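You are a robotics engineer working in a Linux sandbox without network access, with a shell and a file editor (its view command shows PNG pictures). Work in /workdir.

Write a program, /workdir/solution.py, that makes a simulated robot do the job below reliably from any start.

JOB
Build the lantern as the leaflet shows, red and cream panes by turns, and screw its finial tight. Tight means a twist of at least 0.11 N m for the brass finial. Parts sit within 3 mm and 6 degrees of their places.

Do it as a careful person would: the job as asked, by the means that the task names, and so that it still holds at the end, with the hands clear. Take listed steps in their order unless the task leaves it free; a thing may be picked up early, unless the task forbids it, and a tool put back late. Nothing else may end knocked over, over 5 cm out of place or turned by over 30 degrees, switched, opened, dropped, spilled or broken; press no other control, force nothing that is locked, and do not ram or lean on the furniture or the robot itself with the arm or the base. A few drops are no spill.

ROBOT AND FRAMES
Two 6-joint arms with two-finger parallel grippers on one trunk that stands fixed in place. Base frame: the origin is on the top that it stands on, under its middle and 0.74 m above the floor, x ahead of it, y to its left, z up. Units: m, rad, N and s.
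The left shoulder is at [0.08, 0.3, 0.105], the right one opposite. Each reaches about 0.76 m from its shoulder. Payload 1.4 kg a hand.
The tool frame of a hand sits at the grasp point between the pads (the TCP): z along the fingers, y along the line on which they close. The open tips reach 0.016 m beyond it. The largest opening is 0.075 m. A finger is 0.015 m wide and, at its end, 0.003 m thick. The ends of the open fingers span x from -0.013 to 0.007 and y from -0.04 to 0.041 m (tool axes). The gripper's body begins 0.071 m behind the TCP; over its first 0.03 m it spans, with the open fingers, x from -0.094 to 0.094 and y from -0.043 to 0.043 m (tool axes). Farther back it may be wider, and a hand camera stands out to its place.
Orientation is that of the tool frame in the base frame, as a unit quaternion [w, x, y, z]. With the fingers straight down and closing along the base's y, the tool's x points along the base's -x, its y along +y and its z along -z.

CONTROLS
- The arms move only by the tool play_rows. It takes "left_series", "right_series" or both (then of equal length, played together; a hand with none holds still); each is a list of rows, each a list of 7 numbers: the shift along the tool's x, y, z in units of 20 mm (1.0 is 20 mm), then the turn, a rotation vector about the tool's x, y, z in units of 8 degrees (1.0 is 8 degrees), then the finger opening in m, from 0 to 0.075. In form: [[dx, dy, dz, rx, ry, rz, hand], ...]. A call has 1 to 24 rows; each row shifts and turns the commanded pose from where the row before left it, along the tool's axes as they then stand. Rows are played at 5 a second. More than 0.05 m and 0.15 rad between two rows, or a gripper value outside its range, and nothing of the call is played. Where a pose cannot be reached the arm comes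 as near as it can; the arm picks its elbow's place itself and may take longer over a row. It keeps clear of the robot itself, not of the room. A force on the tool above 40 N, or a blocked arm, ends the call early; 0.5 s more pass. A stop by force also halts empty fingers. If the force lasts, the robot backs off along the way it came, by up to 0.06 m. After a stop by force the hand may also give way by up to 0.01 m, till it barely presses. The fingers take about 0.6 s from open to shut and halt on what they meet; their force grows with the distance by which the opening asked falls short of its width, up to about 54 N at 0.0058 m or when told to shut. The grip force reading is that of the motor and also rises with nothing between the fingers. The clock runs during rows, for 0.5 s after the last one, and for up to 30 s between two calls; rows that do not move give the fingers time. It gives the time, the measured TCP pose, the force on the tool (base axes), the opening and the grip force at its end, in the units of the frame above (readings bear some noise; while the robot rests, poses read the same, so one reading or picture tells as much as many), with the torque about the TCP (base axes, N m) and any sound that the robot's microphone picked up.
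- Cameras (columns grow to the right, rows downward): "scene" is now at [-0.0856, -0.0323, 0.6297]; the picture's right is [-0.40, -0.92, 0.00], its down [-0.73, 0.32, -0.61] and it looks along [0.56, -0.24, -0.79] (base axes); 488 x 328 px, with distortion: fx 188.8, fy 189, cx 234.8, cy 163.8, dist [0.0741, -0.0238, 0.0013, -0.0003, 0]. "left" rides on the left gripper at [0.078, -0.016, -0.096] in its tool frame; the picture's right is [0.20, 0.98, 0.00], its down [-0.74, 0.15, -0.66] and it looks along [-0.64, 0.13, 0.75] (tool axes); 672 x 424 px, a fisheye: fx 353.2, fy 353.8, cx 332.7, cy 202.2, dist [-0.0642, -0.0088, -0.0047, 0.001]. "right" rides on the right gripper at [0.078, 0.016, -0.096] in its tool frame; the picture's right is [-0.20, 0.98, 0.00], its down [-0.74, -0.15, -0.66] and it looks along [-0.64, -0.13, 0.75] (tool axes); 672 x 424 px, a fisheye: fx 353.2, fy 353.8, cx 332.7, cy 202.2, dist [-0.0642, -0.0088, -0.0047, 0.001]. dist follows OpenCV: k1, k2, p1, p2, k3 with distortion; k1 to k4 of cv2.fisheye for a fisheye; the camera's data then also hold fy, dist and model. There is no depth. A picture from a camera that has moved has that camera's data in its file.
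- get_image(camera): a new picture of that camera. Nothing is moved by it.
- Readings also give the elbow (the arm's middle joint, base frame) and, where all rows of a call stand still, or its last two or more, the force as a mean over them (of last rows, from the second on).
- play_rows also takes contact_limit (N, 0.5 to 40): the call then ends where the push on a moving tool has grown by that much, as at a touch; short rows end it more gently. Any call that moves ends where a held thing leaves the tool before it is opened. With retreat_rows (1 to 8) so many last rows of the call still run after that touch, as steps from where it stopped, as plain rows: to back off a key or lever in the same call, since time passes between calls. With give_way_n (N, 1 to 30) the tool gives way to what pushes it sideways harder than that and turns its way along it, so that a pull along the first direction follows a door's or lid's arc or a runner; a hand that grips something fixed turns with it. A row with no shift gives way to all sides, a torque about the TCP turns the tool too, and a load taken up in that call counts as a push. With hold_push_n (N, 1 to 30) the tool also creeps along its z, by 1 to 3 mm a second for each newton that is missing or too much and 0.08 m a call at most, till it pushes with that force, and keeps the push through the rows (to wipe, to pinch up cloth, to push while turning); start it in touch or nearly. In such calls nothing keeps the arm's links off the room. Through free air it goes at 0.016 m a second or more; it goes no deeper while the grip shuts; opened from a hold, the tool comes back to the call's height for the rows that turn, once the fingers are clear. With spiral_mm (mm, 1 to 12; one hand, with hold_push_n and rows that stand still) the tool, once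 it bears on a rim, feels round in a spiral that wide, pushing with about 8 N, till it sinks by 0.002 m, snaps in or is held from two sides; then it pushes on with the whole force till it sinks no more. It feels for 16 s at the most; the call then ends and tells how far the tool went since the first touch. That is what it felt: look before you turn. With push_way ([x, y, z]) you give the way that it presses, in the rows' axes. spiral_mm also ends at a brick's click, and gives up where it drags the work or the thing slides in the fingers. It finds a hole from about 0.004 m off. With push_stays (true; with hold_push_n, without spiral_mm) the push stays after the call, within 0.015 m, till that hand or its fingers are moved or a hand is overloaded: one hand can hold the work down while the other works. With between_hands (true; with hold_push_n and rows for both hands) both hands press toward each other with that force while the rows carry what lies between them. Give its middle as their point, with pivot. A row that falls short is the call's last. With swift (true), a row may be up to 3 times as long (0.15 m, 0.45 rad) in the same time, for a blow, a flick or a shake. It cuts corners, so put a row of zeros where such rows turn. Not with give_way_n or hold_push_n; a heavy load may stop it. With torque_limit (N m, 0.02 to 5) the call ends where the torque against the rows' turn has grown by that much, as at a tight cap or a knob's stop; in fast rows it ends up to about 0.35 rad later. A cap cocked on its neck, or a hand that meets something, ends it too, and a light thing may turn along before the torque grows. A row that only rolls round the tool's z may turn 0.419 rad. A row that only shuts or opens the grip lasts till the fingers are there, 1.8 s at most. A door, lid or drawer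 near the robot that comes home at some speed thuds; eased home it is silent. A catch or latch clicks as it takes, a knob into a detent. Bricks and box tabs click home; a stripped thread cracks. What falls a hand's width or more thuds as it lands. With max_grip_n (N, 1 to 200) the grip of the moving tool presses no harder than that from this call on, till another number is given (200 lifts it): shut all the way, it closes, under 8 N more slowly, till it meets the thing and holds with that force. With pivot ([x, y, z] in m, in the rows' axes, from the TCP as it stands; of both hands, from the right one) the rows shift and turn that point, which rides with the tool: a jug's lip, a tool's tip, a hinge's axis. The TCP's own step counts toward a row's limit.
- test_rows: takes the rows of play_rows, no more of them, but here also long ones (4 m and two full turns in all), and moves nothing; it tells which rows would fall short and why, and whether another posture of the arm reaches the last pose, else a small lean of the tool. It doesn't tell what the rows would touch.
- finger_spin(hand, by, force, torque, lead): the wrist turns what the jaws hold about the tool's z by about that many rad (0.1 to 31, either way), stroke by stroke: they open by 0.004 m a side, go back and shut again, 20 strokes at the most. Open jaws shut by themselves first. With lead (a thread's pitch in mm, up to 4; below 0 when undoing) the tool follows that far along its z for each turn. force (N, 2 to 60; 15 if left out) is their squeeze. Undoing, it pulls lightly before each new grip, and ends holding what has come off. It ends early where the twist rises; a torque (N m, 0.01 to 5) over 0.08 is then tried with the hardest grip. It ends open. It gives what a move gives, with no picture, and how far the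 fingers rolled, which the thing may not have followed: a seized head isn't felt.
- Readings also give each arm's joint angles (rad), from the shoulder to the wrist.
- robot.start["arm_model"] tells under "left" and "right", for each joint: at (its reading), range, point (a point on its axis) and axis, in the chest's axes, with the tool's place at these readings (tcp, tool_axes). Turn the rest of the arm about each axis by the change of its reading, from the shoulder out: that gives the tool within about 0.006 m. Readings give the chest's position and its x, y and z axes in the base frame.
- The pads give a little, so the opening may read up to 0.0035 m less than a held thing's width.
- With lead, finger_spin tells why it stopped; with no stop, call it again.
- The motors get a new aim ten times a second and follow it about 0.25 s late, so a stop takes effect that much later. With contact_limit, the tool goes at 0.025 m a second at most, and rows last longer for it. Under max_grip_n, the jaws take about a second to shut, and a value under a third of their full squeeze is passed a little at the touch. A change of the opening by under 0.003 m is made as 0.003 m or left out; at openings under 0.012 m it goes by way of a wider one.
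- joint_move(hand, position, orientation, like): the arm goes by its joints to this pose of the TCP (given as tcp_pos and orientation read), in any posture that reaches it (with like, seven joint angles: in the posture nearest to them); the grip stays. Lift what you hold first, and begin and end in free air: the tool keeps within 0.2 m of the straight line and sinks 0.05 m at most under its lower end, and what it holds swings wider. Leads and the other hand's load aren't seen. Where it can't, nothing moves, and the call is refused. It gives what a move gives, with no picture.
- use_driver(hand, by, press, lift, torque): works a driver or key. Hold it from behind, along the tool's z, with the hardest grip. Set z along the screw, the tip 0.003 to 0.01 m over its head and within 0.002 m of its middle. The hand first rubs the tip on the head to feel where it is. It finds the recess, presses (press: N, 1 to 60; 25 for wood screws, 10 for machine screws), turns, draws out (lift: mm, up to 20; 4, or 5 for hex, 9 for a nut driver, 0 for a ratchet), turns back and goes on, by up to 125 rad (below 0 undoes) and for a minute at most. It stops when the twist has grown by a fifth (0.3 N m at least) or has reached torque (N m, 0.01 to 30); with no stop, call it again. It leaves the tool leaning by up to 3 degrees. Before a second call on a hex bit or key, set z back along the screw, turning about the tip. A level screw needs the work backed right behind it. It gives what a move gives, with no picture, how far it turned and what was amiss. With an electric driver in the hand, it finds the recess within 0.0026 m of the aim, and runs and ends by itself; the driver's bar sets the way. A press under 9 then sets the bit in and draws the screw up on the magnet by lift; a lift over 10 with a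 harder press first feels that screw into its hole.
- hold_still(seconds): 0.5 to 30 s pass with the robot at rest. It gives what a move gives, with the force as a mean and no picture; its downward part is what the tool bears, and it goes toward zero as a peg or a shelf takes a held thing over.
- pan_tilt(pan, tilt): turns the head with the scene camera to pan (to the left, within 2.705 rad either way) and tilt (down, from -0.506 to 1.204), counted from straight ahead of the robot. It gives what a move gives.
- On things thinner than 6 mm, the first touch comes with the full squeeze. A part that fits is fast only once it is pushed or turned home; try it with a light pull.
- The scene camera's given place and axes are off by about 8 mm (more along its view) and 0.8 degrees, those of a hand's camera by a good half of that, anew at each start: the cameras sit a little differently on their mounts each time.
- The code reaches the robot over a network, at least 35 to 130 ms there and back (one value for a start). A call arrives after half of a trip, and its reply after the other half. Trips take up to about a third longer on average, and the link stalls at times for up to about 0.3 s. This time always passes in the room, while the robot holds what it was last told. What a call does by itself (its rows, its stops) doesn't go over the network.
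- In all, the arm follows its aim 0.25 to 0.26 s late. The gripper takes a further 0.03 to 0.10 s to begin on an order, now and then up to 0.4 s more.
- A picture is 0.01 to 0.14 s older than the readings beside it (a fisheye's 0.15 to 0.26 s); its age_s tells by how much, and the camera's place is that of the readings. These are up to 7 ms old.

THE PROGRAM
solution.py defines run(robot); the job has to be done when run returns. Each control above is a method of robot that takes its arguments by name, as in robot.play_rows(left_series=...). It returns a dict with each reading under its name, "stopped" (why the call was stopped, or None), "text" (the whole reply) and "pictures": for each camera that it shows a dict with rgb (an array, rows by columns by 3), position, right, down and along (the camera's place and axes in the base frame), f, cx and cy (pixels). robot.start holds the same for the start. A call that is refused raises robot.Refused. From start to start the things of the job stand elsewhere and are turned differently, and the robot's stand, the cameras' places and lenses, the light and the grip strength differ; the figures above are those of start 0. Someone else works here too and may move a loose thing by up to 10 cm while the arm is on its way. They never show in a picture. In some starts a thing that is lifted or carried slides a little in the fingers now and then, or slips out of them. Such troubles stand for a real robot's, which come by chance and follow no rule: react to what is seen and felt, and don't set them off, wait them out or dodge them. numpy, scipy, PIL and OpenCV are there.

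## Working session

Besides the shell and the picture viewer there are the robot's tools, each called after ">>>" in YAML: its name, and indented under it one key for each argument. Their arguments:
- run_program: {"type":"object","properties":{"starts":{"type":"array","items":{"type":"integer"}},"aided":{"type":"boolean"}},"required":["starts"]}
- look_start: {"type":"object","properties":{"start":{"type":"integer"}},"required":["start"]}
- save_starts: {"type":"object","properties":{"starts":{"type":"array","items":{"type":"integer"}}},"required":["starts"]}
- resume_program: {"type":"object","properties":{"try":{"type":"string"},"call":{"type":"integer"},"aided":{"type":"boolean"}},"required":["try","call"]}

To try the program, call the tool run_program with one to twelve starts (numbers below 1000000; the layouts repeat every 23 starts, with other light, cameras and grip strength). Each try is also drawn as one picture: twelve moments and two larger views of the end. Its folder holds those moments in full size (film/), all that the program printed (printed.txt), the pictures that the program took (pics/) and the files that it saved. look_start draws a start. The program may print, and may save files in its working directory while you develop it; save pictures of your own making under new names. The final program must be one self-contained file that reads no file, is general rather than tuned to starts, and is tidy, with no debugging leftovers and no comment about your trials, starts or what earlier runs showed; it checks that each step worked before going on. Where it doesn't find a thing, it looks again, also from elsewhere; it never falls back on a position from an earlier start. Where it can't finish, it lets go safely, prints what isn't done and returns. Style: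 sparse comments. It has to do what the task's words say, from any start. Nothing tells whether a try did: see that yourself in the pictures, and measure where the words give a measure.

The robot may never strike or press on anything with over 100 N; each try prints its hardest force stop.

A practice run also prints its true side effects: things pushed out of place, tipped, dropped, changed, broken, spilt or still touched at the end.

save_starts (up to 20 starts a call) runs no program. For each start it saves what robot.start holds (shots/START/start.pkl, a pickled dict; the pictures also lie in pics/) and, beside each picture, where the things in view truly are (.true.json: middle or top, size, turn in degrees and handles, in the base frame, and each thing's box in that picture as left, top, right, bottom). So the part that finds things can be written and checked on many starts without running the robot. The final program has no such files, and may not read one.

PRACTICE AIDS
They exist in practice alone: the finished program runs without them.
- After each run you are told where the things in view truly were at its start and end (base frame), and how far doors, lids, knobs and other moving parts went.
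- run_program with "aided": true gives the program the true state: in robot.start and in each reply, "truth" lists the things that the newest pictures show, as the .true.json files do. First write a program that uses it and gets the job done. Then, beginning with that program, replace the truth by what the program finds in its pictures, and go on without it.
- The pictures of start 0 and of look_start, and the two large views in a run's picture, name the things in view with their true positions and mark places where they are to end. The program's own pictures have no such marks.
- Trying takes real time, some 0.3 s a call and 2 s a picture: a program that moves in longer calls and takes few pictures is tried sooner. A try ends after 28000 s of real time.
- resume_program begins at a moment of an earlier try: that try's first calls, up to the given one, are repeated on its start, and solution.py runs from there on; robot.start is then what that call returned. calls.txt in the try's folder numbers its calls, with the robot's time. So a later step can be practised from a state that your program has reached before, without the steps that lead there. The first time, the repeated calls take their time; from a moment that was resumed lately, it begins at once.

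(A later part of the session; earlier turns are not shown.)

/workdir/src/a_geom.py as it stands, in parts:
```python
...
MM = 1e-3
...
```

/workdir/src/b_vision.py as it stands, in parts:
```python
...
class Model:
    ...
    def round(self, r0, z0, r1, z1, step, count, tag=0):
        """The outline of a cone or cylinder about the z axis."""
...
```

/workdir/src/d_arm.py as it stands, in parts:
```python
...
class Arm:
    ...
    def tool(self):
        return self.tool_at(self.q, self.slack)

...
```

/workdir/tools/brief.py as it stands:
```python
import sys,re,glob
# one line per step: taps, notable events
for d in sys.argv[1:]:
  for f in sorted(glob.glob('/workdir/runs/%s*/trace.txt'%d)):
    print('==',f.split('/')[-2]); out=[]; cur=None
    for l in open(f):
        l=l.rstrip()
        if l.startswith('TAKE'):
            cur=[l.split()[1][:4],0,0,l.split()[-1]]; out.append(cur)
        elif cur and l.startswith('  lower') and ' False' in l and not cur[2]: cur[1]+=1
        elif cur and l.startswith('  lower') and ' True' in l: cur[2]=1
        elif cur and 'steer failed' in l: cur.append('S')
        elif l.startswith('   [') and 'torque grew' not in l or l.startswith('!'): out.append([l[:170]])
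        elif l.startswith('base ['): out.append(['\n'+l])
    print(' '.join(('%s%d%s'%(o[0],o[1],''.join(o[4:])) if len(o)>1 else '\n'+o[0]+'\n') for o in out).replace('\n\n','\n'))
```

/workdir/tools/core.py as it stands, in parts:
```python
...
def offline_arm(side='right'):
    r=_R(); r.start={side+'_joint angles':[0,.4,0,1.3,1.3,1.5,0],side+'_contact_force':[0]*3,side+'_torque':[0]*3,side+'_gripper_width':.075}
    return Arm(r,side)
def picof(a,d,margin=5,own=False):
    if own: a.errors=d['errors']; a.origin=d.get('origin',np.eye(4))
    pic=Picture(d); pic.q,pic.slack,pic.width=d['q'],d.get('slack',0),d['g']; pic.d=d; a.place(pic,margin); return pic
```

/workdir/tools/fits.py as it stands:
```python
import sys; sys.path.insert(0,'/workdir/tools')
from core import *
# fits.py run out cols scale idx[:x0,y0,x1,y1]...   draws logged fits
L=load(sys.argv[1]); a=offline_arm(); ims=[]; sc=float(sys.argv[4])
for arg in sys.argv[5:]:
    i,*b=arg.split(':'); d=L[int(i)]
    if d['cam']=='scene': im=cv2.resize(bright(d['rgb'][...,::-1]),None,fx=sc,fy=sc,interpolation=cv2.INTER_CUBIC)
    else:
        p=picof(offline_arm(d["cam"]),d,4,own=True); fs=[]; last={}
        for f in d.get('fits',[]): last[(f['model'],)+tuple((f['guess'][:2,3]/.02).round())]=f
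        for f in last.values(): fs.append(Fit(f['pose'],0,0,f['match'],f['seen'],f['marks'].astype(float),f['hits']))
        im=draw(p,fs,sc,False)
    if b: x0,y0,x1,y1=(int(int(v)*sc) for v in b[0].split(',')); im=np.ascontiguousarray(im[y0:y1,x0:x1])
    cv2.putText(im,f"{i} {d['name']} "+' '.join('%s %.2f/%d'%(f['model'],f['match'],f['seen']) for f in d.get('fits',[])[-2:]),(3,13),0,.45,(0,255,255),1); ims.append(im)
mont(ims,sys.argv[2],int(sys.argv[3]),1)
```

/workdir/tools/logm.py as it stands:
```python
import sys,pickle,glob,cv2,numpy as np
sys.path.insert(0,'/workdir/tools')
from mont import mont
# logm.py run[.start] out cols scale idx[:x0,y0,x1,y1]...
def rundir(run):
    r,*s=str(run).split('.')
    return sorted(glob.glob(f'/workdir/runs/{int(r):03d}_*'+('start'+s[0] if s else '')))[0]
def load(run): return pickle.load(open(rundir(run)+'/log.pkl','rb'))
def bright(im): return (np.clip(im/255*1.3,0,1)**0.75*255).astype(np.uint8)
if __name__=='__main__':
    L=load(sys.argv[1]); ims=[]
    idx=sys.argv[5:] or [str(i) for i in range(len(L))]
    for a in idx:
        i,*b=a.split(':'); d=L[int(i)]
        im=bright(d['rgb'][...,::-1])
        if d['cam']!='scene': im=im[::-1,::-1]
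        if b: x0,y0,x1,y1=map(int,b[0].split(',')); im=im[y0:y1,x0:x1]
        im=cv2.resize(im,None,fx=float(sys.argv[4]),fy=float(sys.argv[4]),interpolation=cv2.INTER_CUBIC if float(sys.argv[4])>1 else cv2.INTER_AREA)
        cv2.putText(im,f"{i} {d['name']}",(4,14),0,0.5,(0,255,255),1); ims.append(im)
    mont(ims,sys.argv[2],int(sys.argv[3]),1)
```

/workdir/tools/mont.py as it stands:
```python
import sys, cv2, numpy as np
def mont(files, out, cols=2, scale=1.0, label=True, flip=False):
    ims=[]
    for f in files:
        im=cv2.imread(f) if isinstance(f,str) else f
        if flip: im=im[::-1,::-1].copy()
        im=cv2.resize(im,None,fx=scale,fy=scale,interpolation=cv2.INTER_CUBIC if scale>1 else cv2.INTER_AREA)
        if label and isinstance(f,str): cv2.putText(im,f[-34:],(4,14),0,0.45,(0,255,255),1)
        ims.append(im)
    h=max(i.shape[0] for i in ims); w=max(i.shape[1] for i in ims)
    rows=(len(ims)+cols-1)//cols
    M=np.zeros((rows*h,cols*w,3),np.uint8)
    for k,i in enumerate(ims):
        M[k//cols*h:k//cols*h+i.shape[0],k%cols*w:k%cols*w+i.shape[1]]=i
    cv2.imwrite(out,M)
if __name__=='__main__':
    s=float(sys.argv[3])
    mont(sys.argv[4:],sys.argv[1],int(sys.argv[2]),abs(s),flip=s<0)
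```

>>> run_program:
  starts: [2,3,14,15,16,17,24,27]
  aided: true

```text
start 2: the program ran to its end; ended at 630 s after 466 calls; force stops 1, the hardest at 40 N; side effects: none; picture: runs/040_start2/film.png
truly, at the start (base frame, m): lantern base middle [0.409, -0.203, 0.016], turned 83.0 degrees; electric candle middle [0.261, -0.203, 0.033], turned -155.0 degrees; lantern post middle [0.207, 0.069, 0.075], turned -90.0 degrees; red silk pane middle [0.227, -0.382, 0.069], turned -90.0 degrees; lantern post middle [0.207, 0.023, 0.075], turned -90.0 degrees; cream silk pane middle [0.362, -0.382, 0.069], turned -90.0 degrees; lantern post middle [0.207, -0.023, 0.075], turned -90.0 degrees; red silk pane middle [0.272, -0.382, 0.069], turned -90.0 degrees; lantern post middle [0.253, 0.069, 0.075], turned -90.0 degrees; cream silk pane middle [0.407, -0.382, 0.069], turned -90.0 degrees; lantern post middle [0.253, 0.023, 0.075], turned -90.0 degrees; red silk pane middle [0.317, -0.382, 0.069], turned -90.0 degrees; lantern post middle [0.253, -0.023, 0.075], turned -90.0 degrees; cream silk pane middle [0.452, -0.382, 0.069], turned -90.0 degrees; lantern roof middle [0.399, 0.027, 0.034], turned -99.0 degrees; brass finial middle [0.412, -0.493, 0.012], turned -87.0 degrees
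truly, at the end (base frame, m): lantern base middle [0.313, -0.219, 0.016], turned 73.0 degrees; electric candle middle [0.313, -0.219, 0.051], turned 171.0 degrees; lantern post middle [0.277, -0.159, 0.094], turned -164.0 degrees; red silk pane middle [0.359, -0.176, 0.084], turned -47.0 degrees; lantern post middle [0.326, -0.155, 0.092], turned -163.0 degrees; cream silk pane middle [0.362, -0.382, 0.069], turned -90.0 degrees; lantern post middle [0.372, -0.108, 0.023], turned 1.0 degrees; red silk pane middle [0.327, -0.276, 0.084], turned 13.0 degrees; lantern post middle [0.241, -0.244, 0.092], turned -141.0 degrees; cream silk pane middle [0.407, -0.382, 0.069], turned -90.0 degrees; lantern post middle [0.292, -0.288, 0.092], turned -141.0 degrees; red silk pane middle [0.315, -0.331, 0.083], turned -92.0 degrees; lantern post middle [0.363, -0.271, 0.092], turned -159.0 degrees; cream silk pane middle [0.452, -0.382, 0.069], turned -90.0 degrees; lantern roof middle [0.399, 0.027, 0.034], turned -99.0 degrees; brass finial middle [0.412, -0.493, 0.012], turned -87.0 degrees
Setback: the base is not where it was.
Setback: no free way for the hand.
Setback: no free way for the hand.
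Setback: no free way for the hand.
Not done: 1 x roof not fitted, 1 x finial not fitted, 4 x pane not fitted, finial not tight.
t630 c466

start 3: the program ran to its end; ended at 1412 s after 897 calls; force stops 0; side effects: none; picture: runs/040_start3/film.png
truly, at the start (base frame, m): lantern base middle [0.348, -0.185, 0.016], turned 87.0 degrees; electric candle middle [0.206, -0.153, 0.033], turned 88.0 degrees; lantern post middle [0.207, 0.069, 0.075], turned -90.0 degrees; red silk pane middle [0.227, -0.382, 0.069], turned -90.0 degrees; lantern post middle [0.207, 0.023, 0.075], turned -90.0 degrees; cream silk pane middle [0.362, -0.382, 0.069], turned -90.0 degrees; lantern post middle [0.207, -0.023, 0.075], turned -90.0 degrees; red silk pane middle [0.272, -0.382, 0.069], turned -90.0 degrees; lantern post middle [0.253, 0.069, 0.075], turned -90.0 degrees; cream silk pane middle [0.407, -0.382, 0.069], turned -90.0 degrees; lantern post middle [0.253, 0.023, 0.075], turned -90.0 degrees; red silk pane middle [0.317, -0.382, 0.069], turned -90.0 degrees; lantern post middle [0.253, -0.023, 0.075], turned -90.0 degrees; cream silk pane middle [0.452, -0.382, 0.069], turned -90.0 degrees; lantern roof middle [0.378, 0.026, 0.034], turned -91.0 degrees; brass finial middle [0.383, -0.504, 0.012], turned -41.0 degrees
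truly, at the end (base frame, m): lantern base middle [0.318, -0.197, 0.016], turned 82.0 degrees; electric candle middle [0.318, -0.198, 0.051], turned 65.0 degrees; lantern post middle [0.309, -0.269, 0.092], turned -155.0 degrees; lantern post middle [0.375, -0.242, 0.092], turned -157.0 degrees; cream silk pane middle [0.38, -0.205, 0.084], turned 82.0 degrees; red silk pane middle [0.341, -0.255, 0.084], turned 22.0 degrees; lantern post middle [0.251, -0.225, 0.092], turned -129.0 degrees; cream silk pane middle [0.294, -0.14, 0.084], turned 22.0 degrees; lantern post middle [0.261, -0.153, 0.092], turned -127.0 degrees; red silk pane middle [0.257, -0.188, 0.084], turned 82.0 degrees; lantern post middle [0.328, -0.126, 0.092], turned -128.0 degrees; cream silk pane middle [0.28, -0.246, 0.084], turned -38.0 degrees; lantern roof middle [0.318, -0.198, 0.187], turned -98.0 degrees; brass finial middle [0.318, -0.198, 0.232], turned 178.0 degrees; model leg middle [0.271, 0.348, 0.033], turned -90.0 degrees; model leg middle [0.319, 0.348, 0.033], turned -90.0 degrees
The lantern is built and its finial is tight.
t1412 c897

start 14: the program ran to its end; ended at 1876 s after 1156 calls; force stops 0; side effects: none; picture: runs/040_start14/film.png
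truly, at the start (base frame, m): lantern base middle [0.279, -0.198, 0.016], turned 160.0 degrees; electric candle middle [0.438, -0.482, 0.033], turned -75.0 degrees; lantern post middle [0.207, 0.069, 0.075], turned -90.0 degrees; red silk pane middle [0.227, -0.382, 0.069], turned -90.0 degrees; lantern post middle [0.207, 0.023, 0.075], turned -90.0 degrees; cream silk pane middle [0.362, -0.382, 0.069], turned -90.0 degrees; lantern post middle [0.207, -0.023, 0.075], turned -90.0 degrees; red silk pane middle [0.272, -0.382, 0.069], turned -90.0 degrees; lantern post middle [0.253, 0.069, 0.075], turned -90.0 degrees; cream silk pane middle [0.411, -0.382, 0.069], turned -90.0 degrees; lantern post middle [0.253, 0.023, 0.075], turned -90.0 degrees; red silk pane middle [0.317, -0.382, 0.069], turned -90.0 degrees; lantern post middle [0.253, -0.023, 0.075], turned -90.0 degrees; cream silk pane middle [0.452, -0.382, 0.069], turned -90.0 degrees; lantern roof middle [0.394, 0.023, 0.034], turned -91.0 degrees; brass finial middle [0.276, -0.492, 0.012], turned -149.0 degrees
truly, at the end (base frame, m): lantern base middle [0.313, -0.187, 0.016], turned 144.0 degrees; electric candle middle [0.313, -0.188, 0.051], turned -21.0 degrees; lantern post middle [0.254, -0.145, 0.092], turned -127.0 degrees; lantern post middle [0.32, -0.115, 0.092], turned -126.0 degrees; cream silk pane middle [0.375, -0.193, 0.084], turned 84.0 degrees; red silk pane middle [0.338, -0.244, 0.084], turned 24.0 degrees; lantern post middle [0.247, -0.217, 0.092], turned -127.0 degrees; cream silk pane middle [0.286, -0.13, 0.084], turned 24.0 degrees; lantern post middle [0.306, -0.258, 0.092], turned -157.0 degrees; red silk pane middle [0.251, -0.182, 0.084], turned 84.0 degrees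; lantern post middle [0.371, -0.229, 0.092], turned -140.0 degrees; cream silk pane middle [0.276, -0.237, 0.084], turned -36.0 degrees; lantern roof middle [0.313, -0.187, 0.187], turned -96.0 degrees; brass finial middle [0.313, -0.187, 0.232], turned -179.0 degrees; model leg middle [0.319, 0.348, 0.033], turned -90.0 degrees; model leg middle [0.271, 0.348, 0.033], turned -90.0 degrees
Setback: the base is not where it was.
The lantern is built and its finial is tight.
t1876 c1156

start 15: the program ran to its end; ended at 1346 s after 1021 calls; force stops 0; side effects: none; picture: runs/040_start15/film.png
truly, at the start (base frame, m): lantern base middle [0.258, -0.394, 0.016], turned -179.0 degrees; electric candle middle [0.075, -0.446, 0.033], turned -174.0 degrees; lantern post middle [0.157, -0.081, 0.075], turned -90.0 degrees; red silk pane middle [0.177, -0.532, 0.069], turned -90.0 degrees; lantern post middle [0.157, -0.127, 0.075], turned -90.0 degrees; cream silk pane middle [0.312, -0.532, 0.069], turned -90.0 degrees; lantern post middle [0.157, -0.173, 0.075], turned -90.0 degrees; red silk pane middle [0.222, -0.532, 0.069], turned -90.0 degrees; lantern post middle [0.203, -0.081, 0.075], turned -90.0 degrees; cream silk pane middle [0.357, -0.532, 0.069], turned -90.0 degrees; lantern post middle [0.203, -0.127, 0.075], turned -90.0 degrees; red silk pane middle [0.267, -0.532, 0.069], turned -90.0 degrees; lantern post middle [0.203, -0.173, 0.075], turned -90.0 degrees; cream silk pane middle [0.402, -0.532, 0.069], turned -90.0 degrees; lantern roof middle [0.354, -0.147, 0.034], turned 56.0 degrees; brass finial middle [0.382, -0.618, 0.012], turned -72.0 degrees
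truly, at the end (base frame, m): lantern base middle [0.306, -0.371, 0.016], turned 164.0 degrees; electric candle middle [0.306, -0.371, 0.051], turned -103.0 degrees; lantern post middle [0.289, -0.302, 0.092], turned -159.0 degrees; red silk pane middle [0.349, -0.417, 0.084], turned 44.0 degrees; lantern post middle [0.358, -0.321, 0.092], turned -151.0 degrees; cream silk pane middle [0.366, -0.355, 0.084], turned -76.0 degrees; red silk pane middle [0.322, -0.311, 0.084], turned -16.0 degrees; lantern post middle [0.236, -0.352, 0.092], turned -166.0 degrees; cream silk pane middle [0.288, -0.431, 0.084], turned -16.0 degrees; lantern post middle [0.254, -0.421, 0.092], turned -152.0 degrees; red silk pane middle [0.246, -0.386, 0.084], turned -76.0 degrees; lantern post middle [0.324, -0.441, 0.092], turned -118.0 degrees; cream silk pane middle [0.262, -0.327, 0.084], turned 44.0 degrees; lantern roof middle [0.306, -0.371, 0.187], turned 44.0 degrees; brass finial middle [0.382, -0.618, 0.012], turned -72.0 degrees; long apron middle [0.35, 0.383, 0.016], turned -90.0 degrees
Setback: the hand was stopped on its way.
Setback: the hand was stopped on its way.
Setback: the hand was stopped on its way.
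Setback: the hand was stopped on its way.
Not done: 1 x finial not fitted, finial not tight.
t1346 c1021

start 16: the program ran to its end; ended at 80 s after 49 calls; force stops 0; side effects: none; picture: runs/040_start16/film.png
truly, at the start (base frame, m): lantern base middle [0.395, -0.203, 0.016], turned -14.0 degrees; electric candle middle [0.263, -0.476, 0.033], turned 34.0 degrees; lantern post middle [0.207, 0.069, 0.075], turned -90.0 degrees; red silk pane middle [0.227, -0.382, 0.069], turned -90.0 degrees; lantern post middle [0.207, 0.023, 0.075], turned -90.0 degrees; cream silk pane middle [0.362, -0.382, 0.069], turned -90.0 degrees; lantern post middle [0.207, -0.023, 0.075], turned -90.0 degrees; red silk pane middle [0.272, -0.382, 0.069], turned -90.0 degrees; lantern post middle [0.253, 0.069, 0.075], turned -90.0 degrees; cream silk pane middle [0.408, -0.382, 0.069], turned -90.0 degrees; lantern post middle [0.253, 0.023, 0.075], turned -90.0 degrees; red silk pane middle [0.317, -0.382, 0.069], turned -90.0 degrees; lantern post middle [0.253, -0.023, 0.075], turned -90.0 degrees; cream silk pane middle [0.452, -0.382, 0.069], turned -90.0 degrees; lantern roof middle [0.392, 0.031, 0.034], turned -88.0 degrees; brass finial middle [0.41, -0.501, 0.012], turned -60.0 degrees
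truly, at the end (base frame, m): lantern base middle [0.421, -0.156, 0.016], turned -13.0 degrees; lantern post middle [0.207, 0.069, 0.075], turned -90.0 degrees; red silk pane middle [0.227, -0.382, 0.069], turned -90.0 degrees; lantern post middle [0.207, 0.023, 0.075], turned -90.0 degrees; cream silk pane middle [0.362, -0.382, 0.069], turned -90.0 degrees; lantern post middle [0.207, -0.023, 0.075], turned -90.0 degrees; red silk pane middle [0.272, -0.382, 0.069], turned -90.0 degrees; lantern post middle [0.253, 0.069, 0.075], turned -90.0 degrees; cream silk pane middle [0.408, -0.382, 0.069], turned -90.0 degrees; lantern post middle [0.253, 0.023, 0.075], turned -90.0 degrees; red silk pane middle [0.317, -0.382, 0.069], turned -90.0 degrees; lantern post middle [0.253, -0.023, 0.075], turned -90.0 degrees; cream silk pane middle [0.452, -0.382, 0.069], turned -90.0 degrees; lantern roof middle [0.392, 0.031, 0.034], turned -88.0 degrees; brass finial middle [0.41, -0.501, 0.012], turned -60.0 degrees; model leg middle [0.223, 0.348, 0.033], turned -90.0 degrees
Setback: the base is not where it was.
Setback: no free way for the hand.
Setback: no free way for the hand.
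Setback: no free way for the hand.
Not done: the parts were not all found, so nothing is built.
t80 c49

start 17: the program ran to its end; ended at 806 s after 644 calls; force stops 0; side effects: none; picture: runs/040_start17/film.png
truly, at the start (base frame, m): lantern base middle [0.249, -0.163, 0.016], turned 31.0 degrees; electric candle middle [0.462, -0.433, 0.033], turned 30.0 degrees; lantern post middle [0.207, 0.119, 0.075], turned -90.0 degrees; red silk pane middle [0.227, -0.332, 0.069], turned -90.0 degrees; lantern post middle [0.207, 0.073, 0.075], turned -90.0 degrees; cream silk pane middle [0.362, -0.332, 0.069], turned -90.0 degrees; lantern post middle [0.207, 0.027, 0.075], turned -90.0 degrees; red silk pane middle [0.276, -0.332, 0.069], turned -90.0 degrees; lantern post middle [0.253, 0.119, 0.075], turned -90.0 degrees; cream silk pane middle [0.407, -0.332, 0.069], turned -90.0 degrees; lantern post middle [0.253, 0.073, 0.075], turned -90.0 degrees; red silk pane middle [0.32, -0.332, 0.069], turned -90.0 degrees; lantern post middle [0.253, 0.027, 0.075], turned -90.0 degrees; cream silk pane middle [0.452, -0.332, 0.069], turned -90.0 degrees; lantern roof middle [0.398, 0.068, 0.034], turned -92.0 degrees; brass finial middle [0.337, -0.423, 0.012], turned 57.0 degrees
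truly, at the end (base frame, m): lantern base middle [0.274, -0.14, 0.016], turned 38.0 degrees; electric candle middle [0.274, -0.141, 0.051], turned 178.0 degrees; lantern post middle [0.284, -0.212, 0.092], turned -132.0 degrees; red silk pane middle [0.298, -0.083, 0.084], turned -23.0 degrees; lantern post middle [0.341, -0.168, 0.092], turned -127.0 degrees; cream silk pane middle [0.362, -0.332, 0.069], turned -90.0 degrees; lantern post middle [0.331, -0.096, 0.092], turned -112.0 degrees; red silk pane middle [0.312, -0.19, 0.084], turned 37.0 degrees; lantern post middle [0.217, -0.184, 0.092], turned -112.0 degrees; cream silk pane middle [0.407, -0.332, 0.069], turned -90.0 degrees; lantern post middle [0.208, -0.113, 0.092], turned -97.0 degrees; red silk pane middle [0.246, -0.35, 0.02], turned -75.0 degrees; lantern post middle [0.265, -0.069, 0.092], turned -127.0 degrees; cream silk pane middle [0.452, -0.332, 0.069], turned -90.0 degrees; lantern roof middle [0.398, 0.068, 0.034], turned -92.0 degrees; brass finial middle [0.337, -0.423, 0.012], turned 57.0 degrees
Setback: red and cream panes can't be told apart.
Setback: the hand was stopped on its way.
Setback: the pane is not where it was.
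Setback: the pane is not to be seen.
Not done: 1 x roof not fitted, 1 x finial not fitted, 4 x pane not fitted, finial not tight.
t806 c644

start 24: the program ran to its end; ended at 1726 s after 1147 calls; force stops 0; side effects: none; picture: runs/040_start24/film.png
truly, at the start (base frame, m): lantern base middle [0.351, -0.182, 0.016], turned -92.0 degrees; electric candle middle [0.135, -0.446, 0.033], turned 58.0 degrees; lantern post middle [0.207, 0.069, 0.075], turned -90.0 degrees; red silk pane middle [0.227, -0.382, 0.069], turned -90.0 degrees; lantern post middle [0.207, 0.023, 0.075], turned -90.0 degrees; cream silk pane middle [0.362, -0.382, 0.069], turned -90.0 degrees; lantern post middle [0.207, -0.023, 0.075], turned -90.0 degrees; red silk pane middle [0.272, -0.382, 0.069], turned -90.0 degrees; lantern post middle [0.253, 0.069, 0.075], turned -90.0 degrees; cream silk pane middle [0.407, -0.382, 0.069], turned -90.0 degrees; lantern post middle [0.253, 0.023, 0.075], turned -90.0 degrees; red silk pane middle [0.317, -0.382, 0.069], turned -90.0 degrees; lantern post middle [0.253, -0.023, 0.075], turned -90.0 degrees; cream silk pane middle [0.452, -0.382, 0.069], turned -90.0 degrees; lantern roof middle [0.379, 0.028, 0.034], turned -86.0 degrees; brass finial middle [0.432, -0.474, 0.012], turned -171.0 degrees
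truly, at the end (base frame, m): lantern base middle [0.314, -0.196, 0.016], turned -96.0 degrees; electric candle middle [0.313, -0.197, 0.051], turned 172.0 degrees; lantern post middle [0.256, -0.154, 0.092], turned -110.0 degrees; lantern post middle [0.321, -0.125, 0.092], turned -127.0 degrees; cream silk pane middle [0.376, -0.204, 0.084], turned 84.0 degrees; red silk pane middle [0.338, -0.254, 0.084], turned 23.0 degrees; lantern post middle [0.248, -0.225, 0.092], turned -138.0 degrees; cream silk pane middle [0.288, -0.14, 0.084], turned 23.0 degrees; lantern post middle [0.306, -0.268, 0.092], turned -135.0 degrees; red silk pane middle [0.252, -0.189, 0.084], turned 83.0 degrees; lantern post middle [0.371, -0.239, 0.092], turned -154.0 degrees; cream silk pane middle [0.276, -0.246, 0.084], turned -37.0 degrees; lantern roof middle [0.313, -0.197, 0.187], turned -96.0 degrees; brass finial middle [0.313, -0.197, 0.232], turned -178.0 degrees; model leg middle [0.319, 0.348, 0.033], turned -90.0 degrees; model leg middle [0.271, 0.348, 0.033], turned -90.0 degrees
Setback: the roof is not to be seen.
The lantern is built and its finial is tight.
t1726 c1147

start 27: the program ran to its end; ended at 1632 s after 1025 calls; force stops 0; side effects: none; picture: runs/040_start27/film.png
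truly, at the start (base frame, m): lantern base middle [0.397, -0.191, 0.016], turned -82.0 degrees; electric candle middle [0.177, -0.232, 0.033], turned 150.0 degrees; lantern post middle [0.207, 0.069, 0.075], turned -90.0 degrees; red silk pane middle [0.227, -0.382, 0.069], turned -90.0 degrees; lantern post middle [0.207, 0.023, 0.075], turned -90.0 degrees; cream silk pane middle [0.362, -0.382, 0.069], turned -90.0 degrees; lantern post middle [0.207, -0.023, 0.075], turned -90.0 degrees; red silk pane middle [0.272, -0.382, 0.069], turned -90.0 degrees; lantern post middle [0.253, 0.069, 0.075], turned -90.0 degrees; cream silk pane middle [0.407, -0.382, 0.069], turned -90.0 degrees; lantern post middle [0.253, 0.023, 0.075], turned -90.0 degrees; red silk pane middle [0.317, -0.382, 0.069], turned -90.0 degrees; lantern post middle [0.253, -0.023, 0.075], turned -90.0 degrees; cream silk pane middle [0.452, -0.382, 0.069], turned -90.0 degrees; lantern roof middle [0.409, 0.035, 0.034], turned -171.0 degrees; brass finial middle [0.366, -0.474, 0.012], turned -16.0 degrees
truly, at the end (base frame, m): lantern base middle [0.303, -0.219, 0.016], turned -102.0 degrees; electric candle middle [0.303, -0.218, 0.051], turned 154.0 degrees; lantern post middle [0.249, -0.171, 0.092], turned -147.0 degrees; lantern post middle [0.317, -0.148, 0.092], turned -117.0 degrees; cream silk pane middle [0.364, -0.231, 0.084], turned 78.0 degrees; red silk pane middle [0.322, -0.278, 0.084], turned 18.0 degrees; lantern post middle [0.235, -0.242, 0.092], turned -131.0 degrees; cream silk pane middle [0.283, -0.16, 0.084], turned 18.0 degrees; lantern post middle [0.289, -0.289, 0.092], turned -148.0 degrees; red silk pane middle [0.242, -0.206, 0.084], turned 78.0 degrees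; lantern post middle [0.357, -0.266, 0.092], turned -147.0 degrees; cream silk pane middle [0.262, -0.265, 0.084], turned -42.0 degrees; lantern roof middle [0.302, -0.219, 0.187], turned 139.0 degrees; brass finial middle [0.302, -0.219, 0.232], turned 174.0 degrees; model leg middle [0.271, 0.348, 0.033], turned -90.0 degrees; model leg middle [0.319, 0.348, 0.033], turned -90.0 degrees
The lantern is built and its finial is tight.
t1632 c1025
```

```bash
cd /workdir; python3 tools/brief.py 040 | grep -v '^ *$' | cut -c1-330
```

```text
== 040_start14
! Lost('the base is not where it was') t77 c42 < work:2146 survey:1500
 cand0 base0 post0 post0 post0 post0 post0 post0 pane0 pane0S pane0 pane0 pane0 pane0 
! slants 113 [-0.5   -0.25  -2.125  2.5    0.     3.125] true [0, 0, -2, 2, 0, 4]
! slants 122 [-0.5   -0.25   0.125 -2.75   0.125  0.   ] true [0, 0, 0, -3, 0, 0]
! slants 129 [-0.5    0.     0.    -3.25   0.    -0.125] true [0, 0, 0, -4, 0, 0]
! slants 136 [-0.5  -0.25  0.25 -1.    0.25  0.  ] true [0, 0, 0, -1, 0, 0]
 roof0 fini0 fini0 
base [0.313, -0.187] 144.0 | po0 [0 1 0] 0 | po5 [0 1 0] 0 | pa3 [0 1 0] 0 | pa2 [0 0 0] 0 | po1 [0 1 0] 0 | pa5 [1 1 0] 0 | po2 [-1  0  0] 0 | pa0 [0 2 0] 0 | pa1 [ 0 -1  0] 0 | roof [  0.   0. 187.] yaw -0 tilt 0
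== 040_start15
cand0 base0 post0 post0 post0 post0 post2 post0 pane8SSSSSSSSSS pane0 pane0 pane0 pane0 pane2SS 
! slants 97 [ 0.5   0.25  0.   -0.25  0.25  0.25] true [0, 0, 0, 0, 0, 0]
 roof0 
   [steady_roof 1131.2] left hand out of reach, approached as far as the arm can: row 5 (row 5: the arm would meet the other arm; short by 0.004 m and 0.035 rad) the righ
! Trouble('the hand was stopped on its way') t1112 c915 < work:2149 fit_finial:2108 steady_roof:2014 learn_left_arm:2037 travel:1411
   [regain 1132.0] the right upper arm leant on something, up to 14 N
   [regain 1133.6] right hand out of reach, approached as far as the arm can: row 5 (row 5: the arm would meet the other arm; short by 0.012 m and 0.035 rad) the right up
   [regain 1134.4] the right upper arm leant on something, up to 10 N
   [steady_roof 1194.5] left hand out of reach, approached as far as the arm can: row 5 (row 5: the arm would meet the other arm; short by 0.004 m and 0.035 rad) the righ
! Trouble('the hand was stopped on its way') t1180 c946 < work:2149 fit_finial:2108 steady_roof:2014 learn_left_arm:2037 travel:1411
   [regain 1195.3] the right upper arm leant on something, up to 13 N
   [regain 1197.3] right hand out of reach, approached as far as the arm can: row 7 (row 7: the arm would meet the other arm; short by 0.003 m and 0.017 rad) the right up
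   [regain 1198.1] the right upper arm leant on something, up to 15 N
   [regain 1201.3] the right upper arm leant on something, up to 8 N
   [steady_roof 1262.7] left hand out of reach, approached as far as the arm can: row 5 (row 5: the arm would meet the other arm; short by 0.005 m and 0.035 rad) the righ
! Trouble('the hand was stopped on its way') t1248 c981 < work:2149 fit_finial:2108 steady_roof:2014 learn_left_arm:2037 travel:1411
   [regain 1263.5] the right upper arm leant on something, up to 12 N
   [regain 1266.1] the right upper arm leant on something, up to 16 N
   [regain 1266.9] the right upper arm leant on something, up to 14 N
   [regain 1270.1] the right upper arm leant on something, up to 10 N
   [steady_roof 1334.8] left hand out of reach, approached as far as the arm can: row 5 (row 5: the arm would meet the other arm; short by 0.004 m and 0.035 rad) the righ
! Trouble('the hand was stopped on its way') t1320 c1016 < work:2149 fit_finial:2108 steady_roof:2014 learn_left_arm:2037 travel:1411
   [stand_down 1335.6] the right upper arm leant on something, up to 11 N
   [stand_down 1338.9] the right upper arm leant on something, up to 4 N
base [0.306, -0.371] 164.0 | po5 [-1  0  0] 0 | pa2 [ 1 -1  0] 0 | po4 [0 0 0] 0 | pa3 [0 1 0] 0 | pa4 [0 1 0] 0 | po0 [1 1 0] 0 | pa1 [ 0 -1  0] 0 | po1 [0 0 0] 0 | pa0 [-1  0  0] 0 | pa5 [0 1 0] 0 | roof [  0.  -0. 187.] yaw -0 tilt 0
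== 040_start16
! Lost('the base is not where it was') t70 c42 < work:2146 survey:1500
! Trouble('no free way for the hand') t74 c44 < work:2146 survey:1475 look_round:1461 travel:1409
! Trouble('no free way for the hand') t77 c46 < work:2146 survey:1475 look_round:1461 travel:1409
! Trouble('no free way for the hand') t80 c48 < work:2146 survey:1475 look_round:1461 travel:1409
base [0.421, -0.156] -13.0 | po2 [206 139 -17] 0 | pa4 [ 201 -138  -15] 0 | po3 [ 177 -126  -17] 0 | pa4 [171  -7 -15] 0 | po3 [166 -81 -17] 0 | pa4 [191 -94 -15] 0 | po2 [192  95 -17] 0 | pa4 [161  38 -15] 0 | po2 [148 108 -17] 0 | pa4 [181 -50 -15] 0 | po3 [122 -92 -17] 0 | pa4 [151  81 -15] 0 | roof [-70. 176.  34.] yaw -15 t
== 040_start17
! Trouble("red and cream panes can't be told apart") t44 c32 < work:2146 survey:1494 list_racks:1516
 cand0 base0 post0 post0 post0 post0 post0 post2 pane1 pane13 pane0 
   [put pane 761.1] stopped in row 6 (right hand): the held thing left the tool; the commanded pose is now the measured one
! Trouble('the hand was stopped on its way') t761 c613 < work:2148 build_frame:1972 fill:1934 install:1928 put:1825 travel:1411
! Lost('the pane is not where it was') t762 c614 < regain:2127 check_grip:1743
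! Trouble('the pane is not to be seen') t801 c642 < regain:2140 locate:1543 found:1349
base [0.274, -0.14] 38.0 | po4 [1 0 0] 0 | pa0 [-1 -1  0] 0 | po5 [ 1 -1  0] 0 | pa4 [143 -49 -15] 0 | po0 [0 0 0] 0 | pa4 [ 0 -1  0] 0 | po3 [0 0 0] 0 | pa4 [171 -13 -15] 0 | po2 [-1  0  0] 0 | pa3 [143  53 -64] 90 | po1 [ 0 -1  0] 0 | pa4 [199  22 -15] 0 | roof [226.  88.  34.] yaw -10 tilt 0
== 040_start2
cand0 base0 post0 post0 post0 post0 post0 post0 pane1 pane0 pane1S 
! Lost('the base is not where it was') t590 c447 < work:2148 build_frame:1972 fill:1934 install:1928 put:1850 look:1818 see_host:1726 see_lantern:1712
! Trouble('no free way for the hand') t594 c449 < regain:2135 look_round:1461 travel:1409
! Trouble('no free way for the hand') t597 c451 < regain:2135 look_round:1461 travel:1409
! Trouble('no free way for the hand') t600 c453 < regain:2135 look_round:1461 travel:1409
   [put pane 610.4] stops so far: 1, the hardest at 40 N stopped in row 11 (right hand): the force on the tool passed its limit at 40 N (the readings are from after the s
   [put pane 611.2] stops so far: 1, the hardest at 40 N
   [put pane 611.9] stops so far: 1, the hardest at 40 N
   [put pane 612.7] stops so far: 1, the hardest at 40 N
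   [put pane 613.5] stops so far: 1, the hardest at 40 N
   [put pane 614.2] stops so far: 1, the hardest at 40 N
   [put pane 619.8] stops so far: 1, the hardest at 40 N
   [put pane 623.5] stops so far: 1, the hardest at 40 N
   [put pane 624.7] stops so far: 1, the hardest at 40 N
   [put pane 627.3] stops so far: 1, the hardest at 40 N
   [put pane 629.9] stops so far: 1, the hardest at 40 N
base [0.313, -0.219] 73.0 | po1 [ -4 -15   2] 13 | pa5 [1 0 0] 0 | po0 [-7  6  0] 8 | pa3 [107  11 -15] 0 | po0 [ 51 -24 -69] 89 | pa3 [-4  1  0] 4 | po2 [4 8 0] 8 | pa3 [118  55 -15] 0 | po3 [0 0 0] 0 | pa3 [ 47 -23  -1] 26 | po4 [0 1 0] 0 | pa3 [128  99 -15] 0 | roof [260. -10.  34.] yaw 8 tilt 0
== 040_start24
! Trouble('the roof is not to be seen') t44 c32 < work:2146 survey:1496 found:1349
 cand0 base0 post0 post0 post0 post0 post0 post0 pane0 pane0 pane0 pane5 pane0 pane13 
! slants 110 [-0.5   -2.625  0.     3.5    0.     1.375] true [0, -3, 0, 4, 0, 1]
! slants 118 [ 0.     0.     0.     0.     0.    -0.125] true [0, 0, 0, 0, 0, 0]
 roof0 fini0 
base [0.314, -0.196] -96.0 | po4 [0 0 0] 0 | po3 [-1  0  0] 0 | pa1 [ 0 -1  0] 0 | pa0 [ 0 -2  0] 0 | po5 [0 0 0] 0 | pa3 [-1  1  0] 0 | po0 [0 0 0] 0 | pa4 [0 0 0] 0 | po1 [-1 -1  0] 0 | pa5 [ 0 -1  0] 0 | roof [  1.  -1. 187.] yaw 0 tilt 0
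== 040_start27
cand0 base0 post0 post0 post0 post0 post0 post0 pane0S pane0 pane0 pane1 pane0 pane0 pane2 
! slants 100 [-0.5   -3.375  0.     0.5    0.    -0.125] true [0, -4, 0, 0, 0, 0]
! slants 107 [-0.5   -1.     0.     0.5    0.    -0.125] true [0, -1, 0, 0, 0, 0]
 roof0 fini0 
base [0.303, -0.219] -102.0 | po4 [0 0 0] 0 | po3 [0 1 0] 0 | pa1 [0 1 0] 0 | pa0 [0 0 0] 0 | po5 [0 1 0] 0 | pa3 [0 1 0] 0 | po0 [-1  1  0] 0 | pa4 [0 0 0] 0 | po1 [0 1 0] 0 | pa5 [-1  0  0] 0 | roof [  0.  -1. 187.] yaw 1 tilt 0
== 040_start3
cand0 base0 post0 post0 post0 post0 post0 post0 pane0 pane0 pane0 pane0 pane0 pane0 
! slants 95 [-0.25  0.    0.    0.75  0.   -0.75] true [0, 0, 0, 0, 0, -1]
 roof0 fini0 
base [0.318, -0.197] 82.0 | po3 [1 1 0] 0 | po4 [1 0 0] 0 | pa4 [0 1 0] 0 | pa3 [0 0 0] 0 | po2 [1 1 0] 0 | pa0 [-1  1  0] 0 | po1 [0 0 0] 0 | pa1 [-1  0  0] 0 | po0 [0 0 0] 0 | pa2 [0 0 0] 0 | roof [ -1.  -0. 187.] yaw -0 tilt 0
```

```bash
cd /workdir && awk '/^TAKE pane/{n++} n>=3' runs/040_start2/trace.txt | cut -c1-220 | head -40
```

```text
TAKE pane [ 332.3 -373.2] tilt 15 h 0.122 t545 c416
  see 74 [ 0.  -1.5  0.6 -0.   0.1 -0. ] 0.85/104 true-est [-15.5  -7.4  -0.6] tilt 0/0.1
  see 75 [ 0.4  0.2  0.  -0.1  0.  -0.1] 0.78/82 true-est [-15.9  -7.8  -0.6] tilt 0/0.2
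  taken  0.0041 54.6
 PUT t562 c426
  lantern 76 [ 0.1  0.3  0.1  0.2 -0.  -0.2] 0.72/558 true-est [-12.7  -8.   -0.4]
  held 76 [-0.   5.  -0.8  1.5 -0.  -0. ] 0.67/66 used true-est [-13.4 -10.2  -6.8] tilt 6/1.7
  steer failed [-2.8 -3.3 -1.8] [ 12. -19. 114.  76.  69. -48.] t589 c445
  lantern 77 [-0.5 -1.3  0.3  0.1 -0.3  1. ] 0.16/553 true-est [ 0.3 -9.  -0.4]
  DONE the base is not where it was true-est [-12.2 -19.9   9.7] tilt 6/0.2
! Lost('the base is not where it was') t590 c447 < work:2148 build_frame:1972 fill:1934 install:1928 put:1850 look:1818 see_host:1726 see_lantern:1712
* regain t590 c447
! Trouble('no free way for the hand') t594 c449 < regain:2135 look_round:1461 travel:1409
* regain t594 c449
! Trouble('no free way for the hand') t597 c451 < regain:2135 look_round:1461 travel:1409
* regain t597 c451
! Trouble('no free way for the hand') t600 c453 < regain:2135 look_round:1461 travel:1409
* stand_down t600 c453
 PUT t600 c453
   [put pane 610.4] stops so far: 1, the hardest at 40 N stopped in row 11 (right hand): the force on the tool passed its limit at 40 N (the readings are from after the stop); the commanded pose is now the measured one
  DONE the hand was stopped on its way true-est [29.1 -7.8 -0.6] tilt 0/0.2
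   [put pane 611.2] stops so far: 1, the hardest at 40 N
   [put pane 611.9] stops so far: 1, the hardest at 40 N
   [put pane 612.7] stops so far: 1, the hardest at 40 N
   [put pane 613.5] stops so far: 1, the hardest at 40 N
  lower [ -3.3   3.1 149.5] -> [ -2.4   3.  149.5] False F 3.3 t614 c459
   [put pane 614.2] stops so far: 1, the hardest at 40 N
   [put pane 619.8] stops so far: 1, the hardest at 40 N
   [put pane 623.5] stops so far: 1, the hardest at 40 N
   [put pane 624.7] stops so far: 1, the hardest at 40 N
   [put pane 627.3] stops so far: 1, the hardest at 40 N
   [put pane 629.9] stops so far: 1, the hardest at 40 N
base [0.313, -0.219] 73.0 | po1 [ -4 -15   2] 13 | pa5 [1 0 0] 0 | po0 [-7  6  0] 8 | pa3 [107  11 -15] 0 | po0 [ 51 -24 -69] 89 | pa3 [-4  1  0] 4 | po2 [4 8 0] 8 | pa3 [118  55 -15] 0 | po3 [0 0 0] 0 | pa3 [ 47 -23  -1
```

View /workdir/runs/040_start2/film.png

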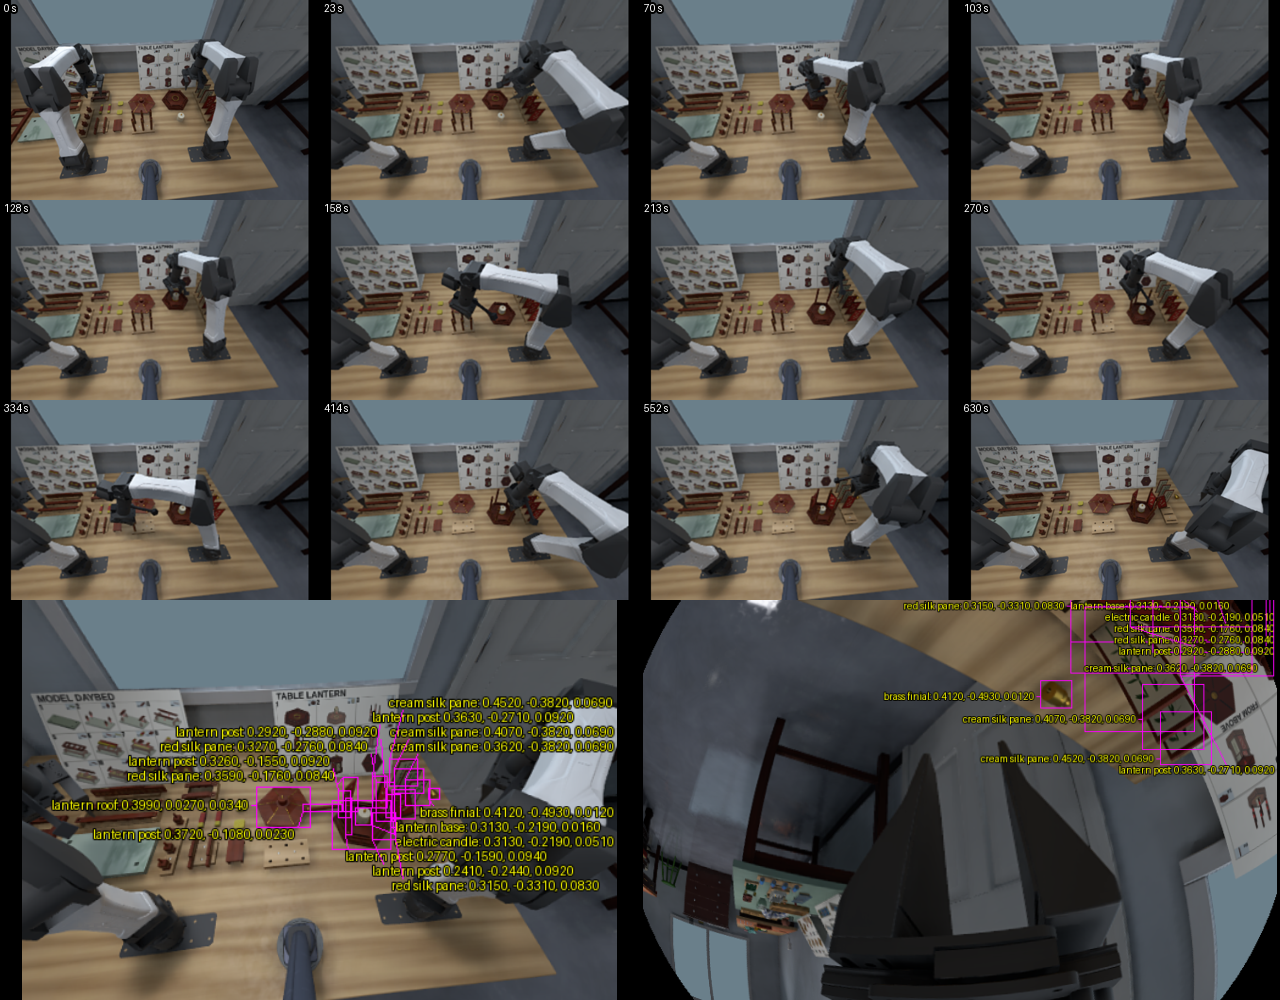

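```bash
cd /workdir && python3 tools/fits.py 040.2 /workdir/view/a.png 2 1.4 71 76 && python3 - <<'E'
import sys; sys.path.insert(0,'/workdir/tools')
from core import *
L=load('040.2')
for i in (71,75,76,77):
    d=L[i]; p=picof(offline_arm(),d,4,own=True)
    print(i,d['name'],d['g'],[(t['name'],t['centre'],t['yaw'],t['tilt'],t['foot_top_z']) for t in d['truth'] if 'red' in t['name']], p.tool[:3,3])
R=pickle.load(open('/workdir/runs/040_start2/rec.pkl','rb'))
for r in R:
    if 555<r['t']<592: print(r['t'],r['g'],r['gf'],r['f'],r['extra'],(r['tool'][:3,3]/MM).round(1))
E
```

```text
71 put pane 0.0041 [('red silk pane', [0.339, -0.172, 0.084], -41.0, 1, [0.018, 0.15]), ('red silk pane', [0.331, -0.309, 0.102], 19.0, 0, [0.036, 0.168]), ('red silk pane', [0.317, -0.382, 0.069], -90.0, 0, [0.003, 0.135])] [ 0.3408 -0.3032  0.1591]
75 take pane 0.0322 [('red silk pane', [0.34, -0.171, 0.084], -41.0, 0, [0.018, 0.15]), ('red silk pane', [0.318, -0.275, 0.084], 19.0, 2, [0.018, 0.15]), ('red silk pane', [0.317, -0.382, 0.069], -90.0, 0, [0.003, 0.135])] [ 0.3333 -0.3705  0.126 ]
76 put pane 0.0041 [('red silk pane', [0.34, -0.171, 0.084], -41.0, 0, [0.018, 0.15]), ('red silk pane', [0.318, -0.275, 0.084], 19.0, 2, [0.018, 0.15]), ('red silk pane', [0.221, -0.21, 0.094], 79.0, 6, [0.026, 0.163])] [ 0.2341 -0.1994  0.158 ]
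77 put pane 0.0041 [('red silk pane', [0.359, -0.176, 0.084], -47.0, 0, [0.018, 0.15]), ('red silk pane', [0.327, -0.276, 0.084], 13.0, 3, [0.018, 0.15]), ('red silk pane', [0.239, -0.219, 0.094], 62.0, 6, [0.027, 0.161])] [ 0.2549 -0.2204  0.1566]
555.2 0.0322 0.1 [ 0.2 -0.1  0.5] [] [ 333.5 -369.8  126. ]
556.0 0.0322 0.0 [0.6 0.3 0.6] [] [ 333.3 -370.5  126. ]
557.0 0.0322 0.1 [1.5 0.5 0. ] [] [ 333.3 -370.5  126. ]
559.0 0.0041 54.5 [0.5 1.6 3. ] [] [ 332.7 -371.   126. ]
561.6 0.0041 54.6 [-2.9  1.  -1.9] [] [ 333.5 -370.8  145.1]
571.1 0.0041 55.4 [ 0.1 -0.1  1.1] [] [ 190.2 -158.9  263.3]
575.6 0.0041 55.5 [-2.5 -0.5 -2.6] [] [ 234.1 -199.4  158. ]
576.6 0.0041 55.1 [-0.8 -0.3 -0.2] [] [ 234.5 -199.3  158.5]
578.2 0.0041 55.1 [-3.9  0.  -0.6] [] [ 244.2 -201.7  157.2]
579.1 0.0041 55.2 [-1.6 -0.3  0.6] [] [ 244.8 -202.4  157. ]
579.8 0.0041 55.3 [-1.1  1.   0.5] [] [ 245.8 -203.1  157.3]
580.6 0.0041 54.4 [-3.4  0.1  0.6] [] [ 246.6 -203.5  157.4]
581.4 0.0041 55.1 [-2.7  0.4 -0.4] [] [ 246.8 -202.7  157.5]
582.1 0.0041 55.2 [-2.7  0.   0.1] [] [ 247.8 -203.4  157.4]
582.9 0.0041 55.0 [-3.1  0.7  1.4] [] [ 248.4 -202.6  157.6]
583.6 0.0041 54.9 [-3.3  0.7  1.2] [] [ 249.4 -203.2  158. ]
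584.4 0.0041 54.4 [-3.5  0.1  0.7] [] [ 250.4 -204.6  158.1]
585.2 0.0041 54.5 [-3.1  0.2  0.1] [] [ 251.1 -206.1  158.5]
585.9 0.0041 54.8 [-5.3  0.4  1.5] [] [ 252.6 -207.8  158.3]
586.7 0.0041 55.1 [-5.8 -0.4  2.1] [] [ 253.9 -209.6  157.5]
587.5 0.0041 55.0 [-3.4 -1.4  7.1] [] [ 265.  -208.7  158.6]
588.4 0.0041 54.9 [0.3 0.9 1.2] [] [ 263.2 -213.7  160.1]
589.2 0.0041 54.4 [1.3 0.4 1.8] [] [ 255.2 -219.7  157.4]
590.2 0.0041 55.1 [1.5 0.7 1.1] [] [ 254.9 -220.4  156.6]
591.1 0.0041 54.9 [0.4 0.  0.2] [] [ 254.6 -220.2  156.5]
```

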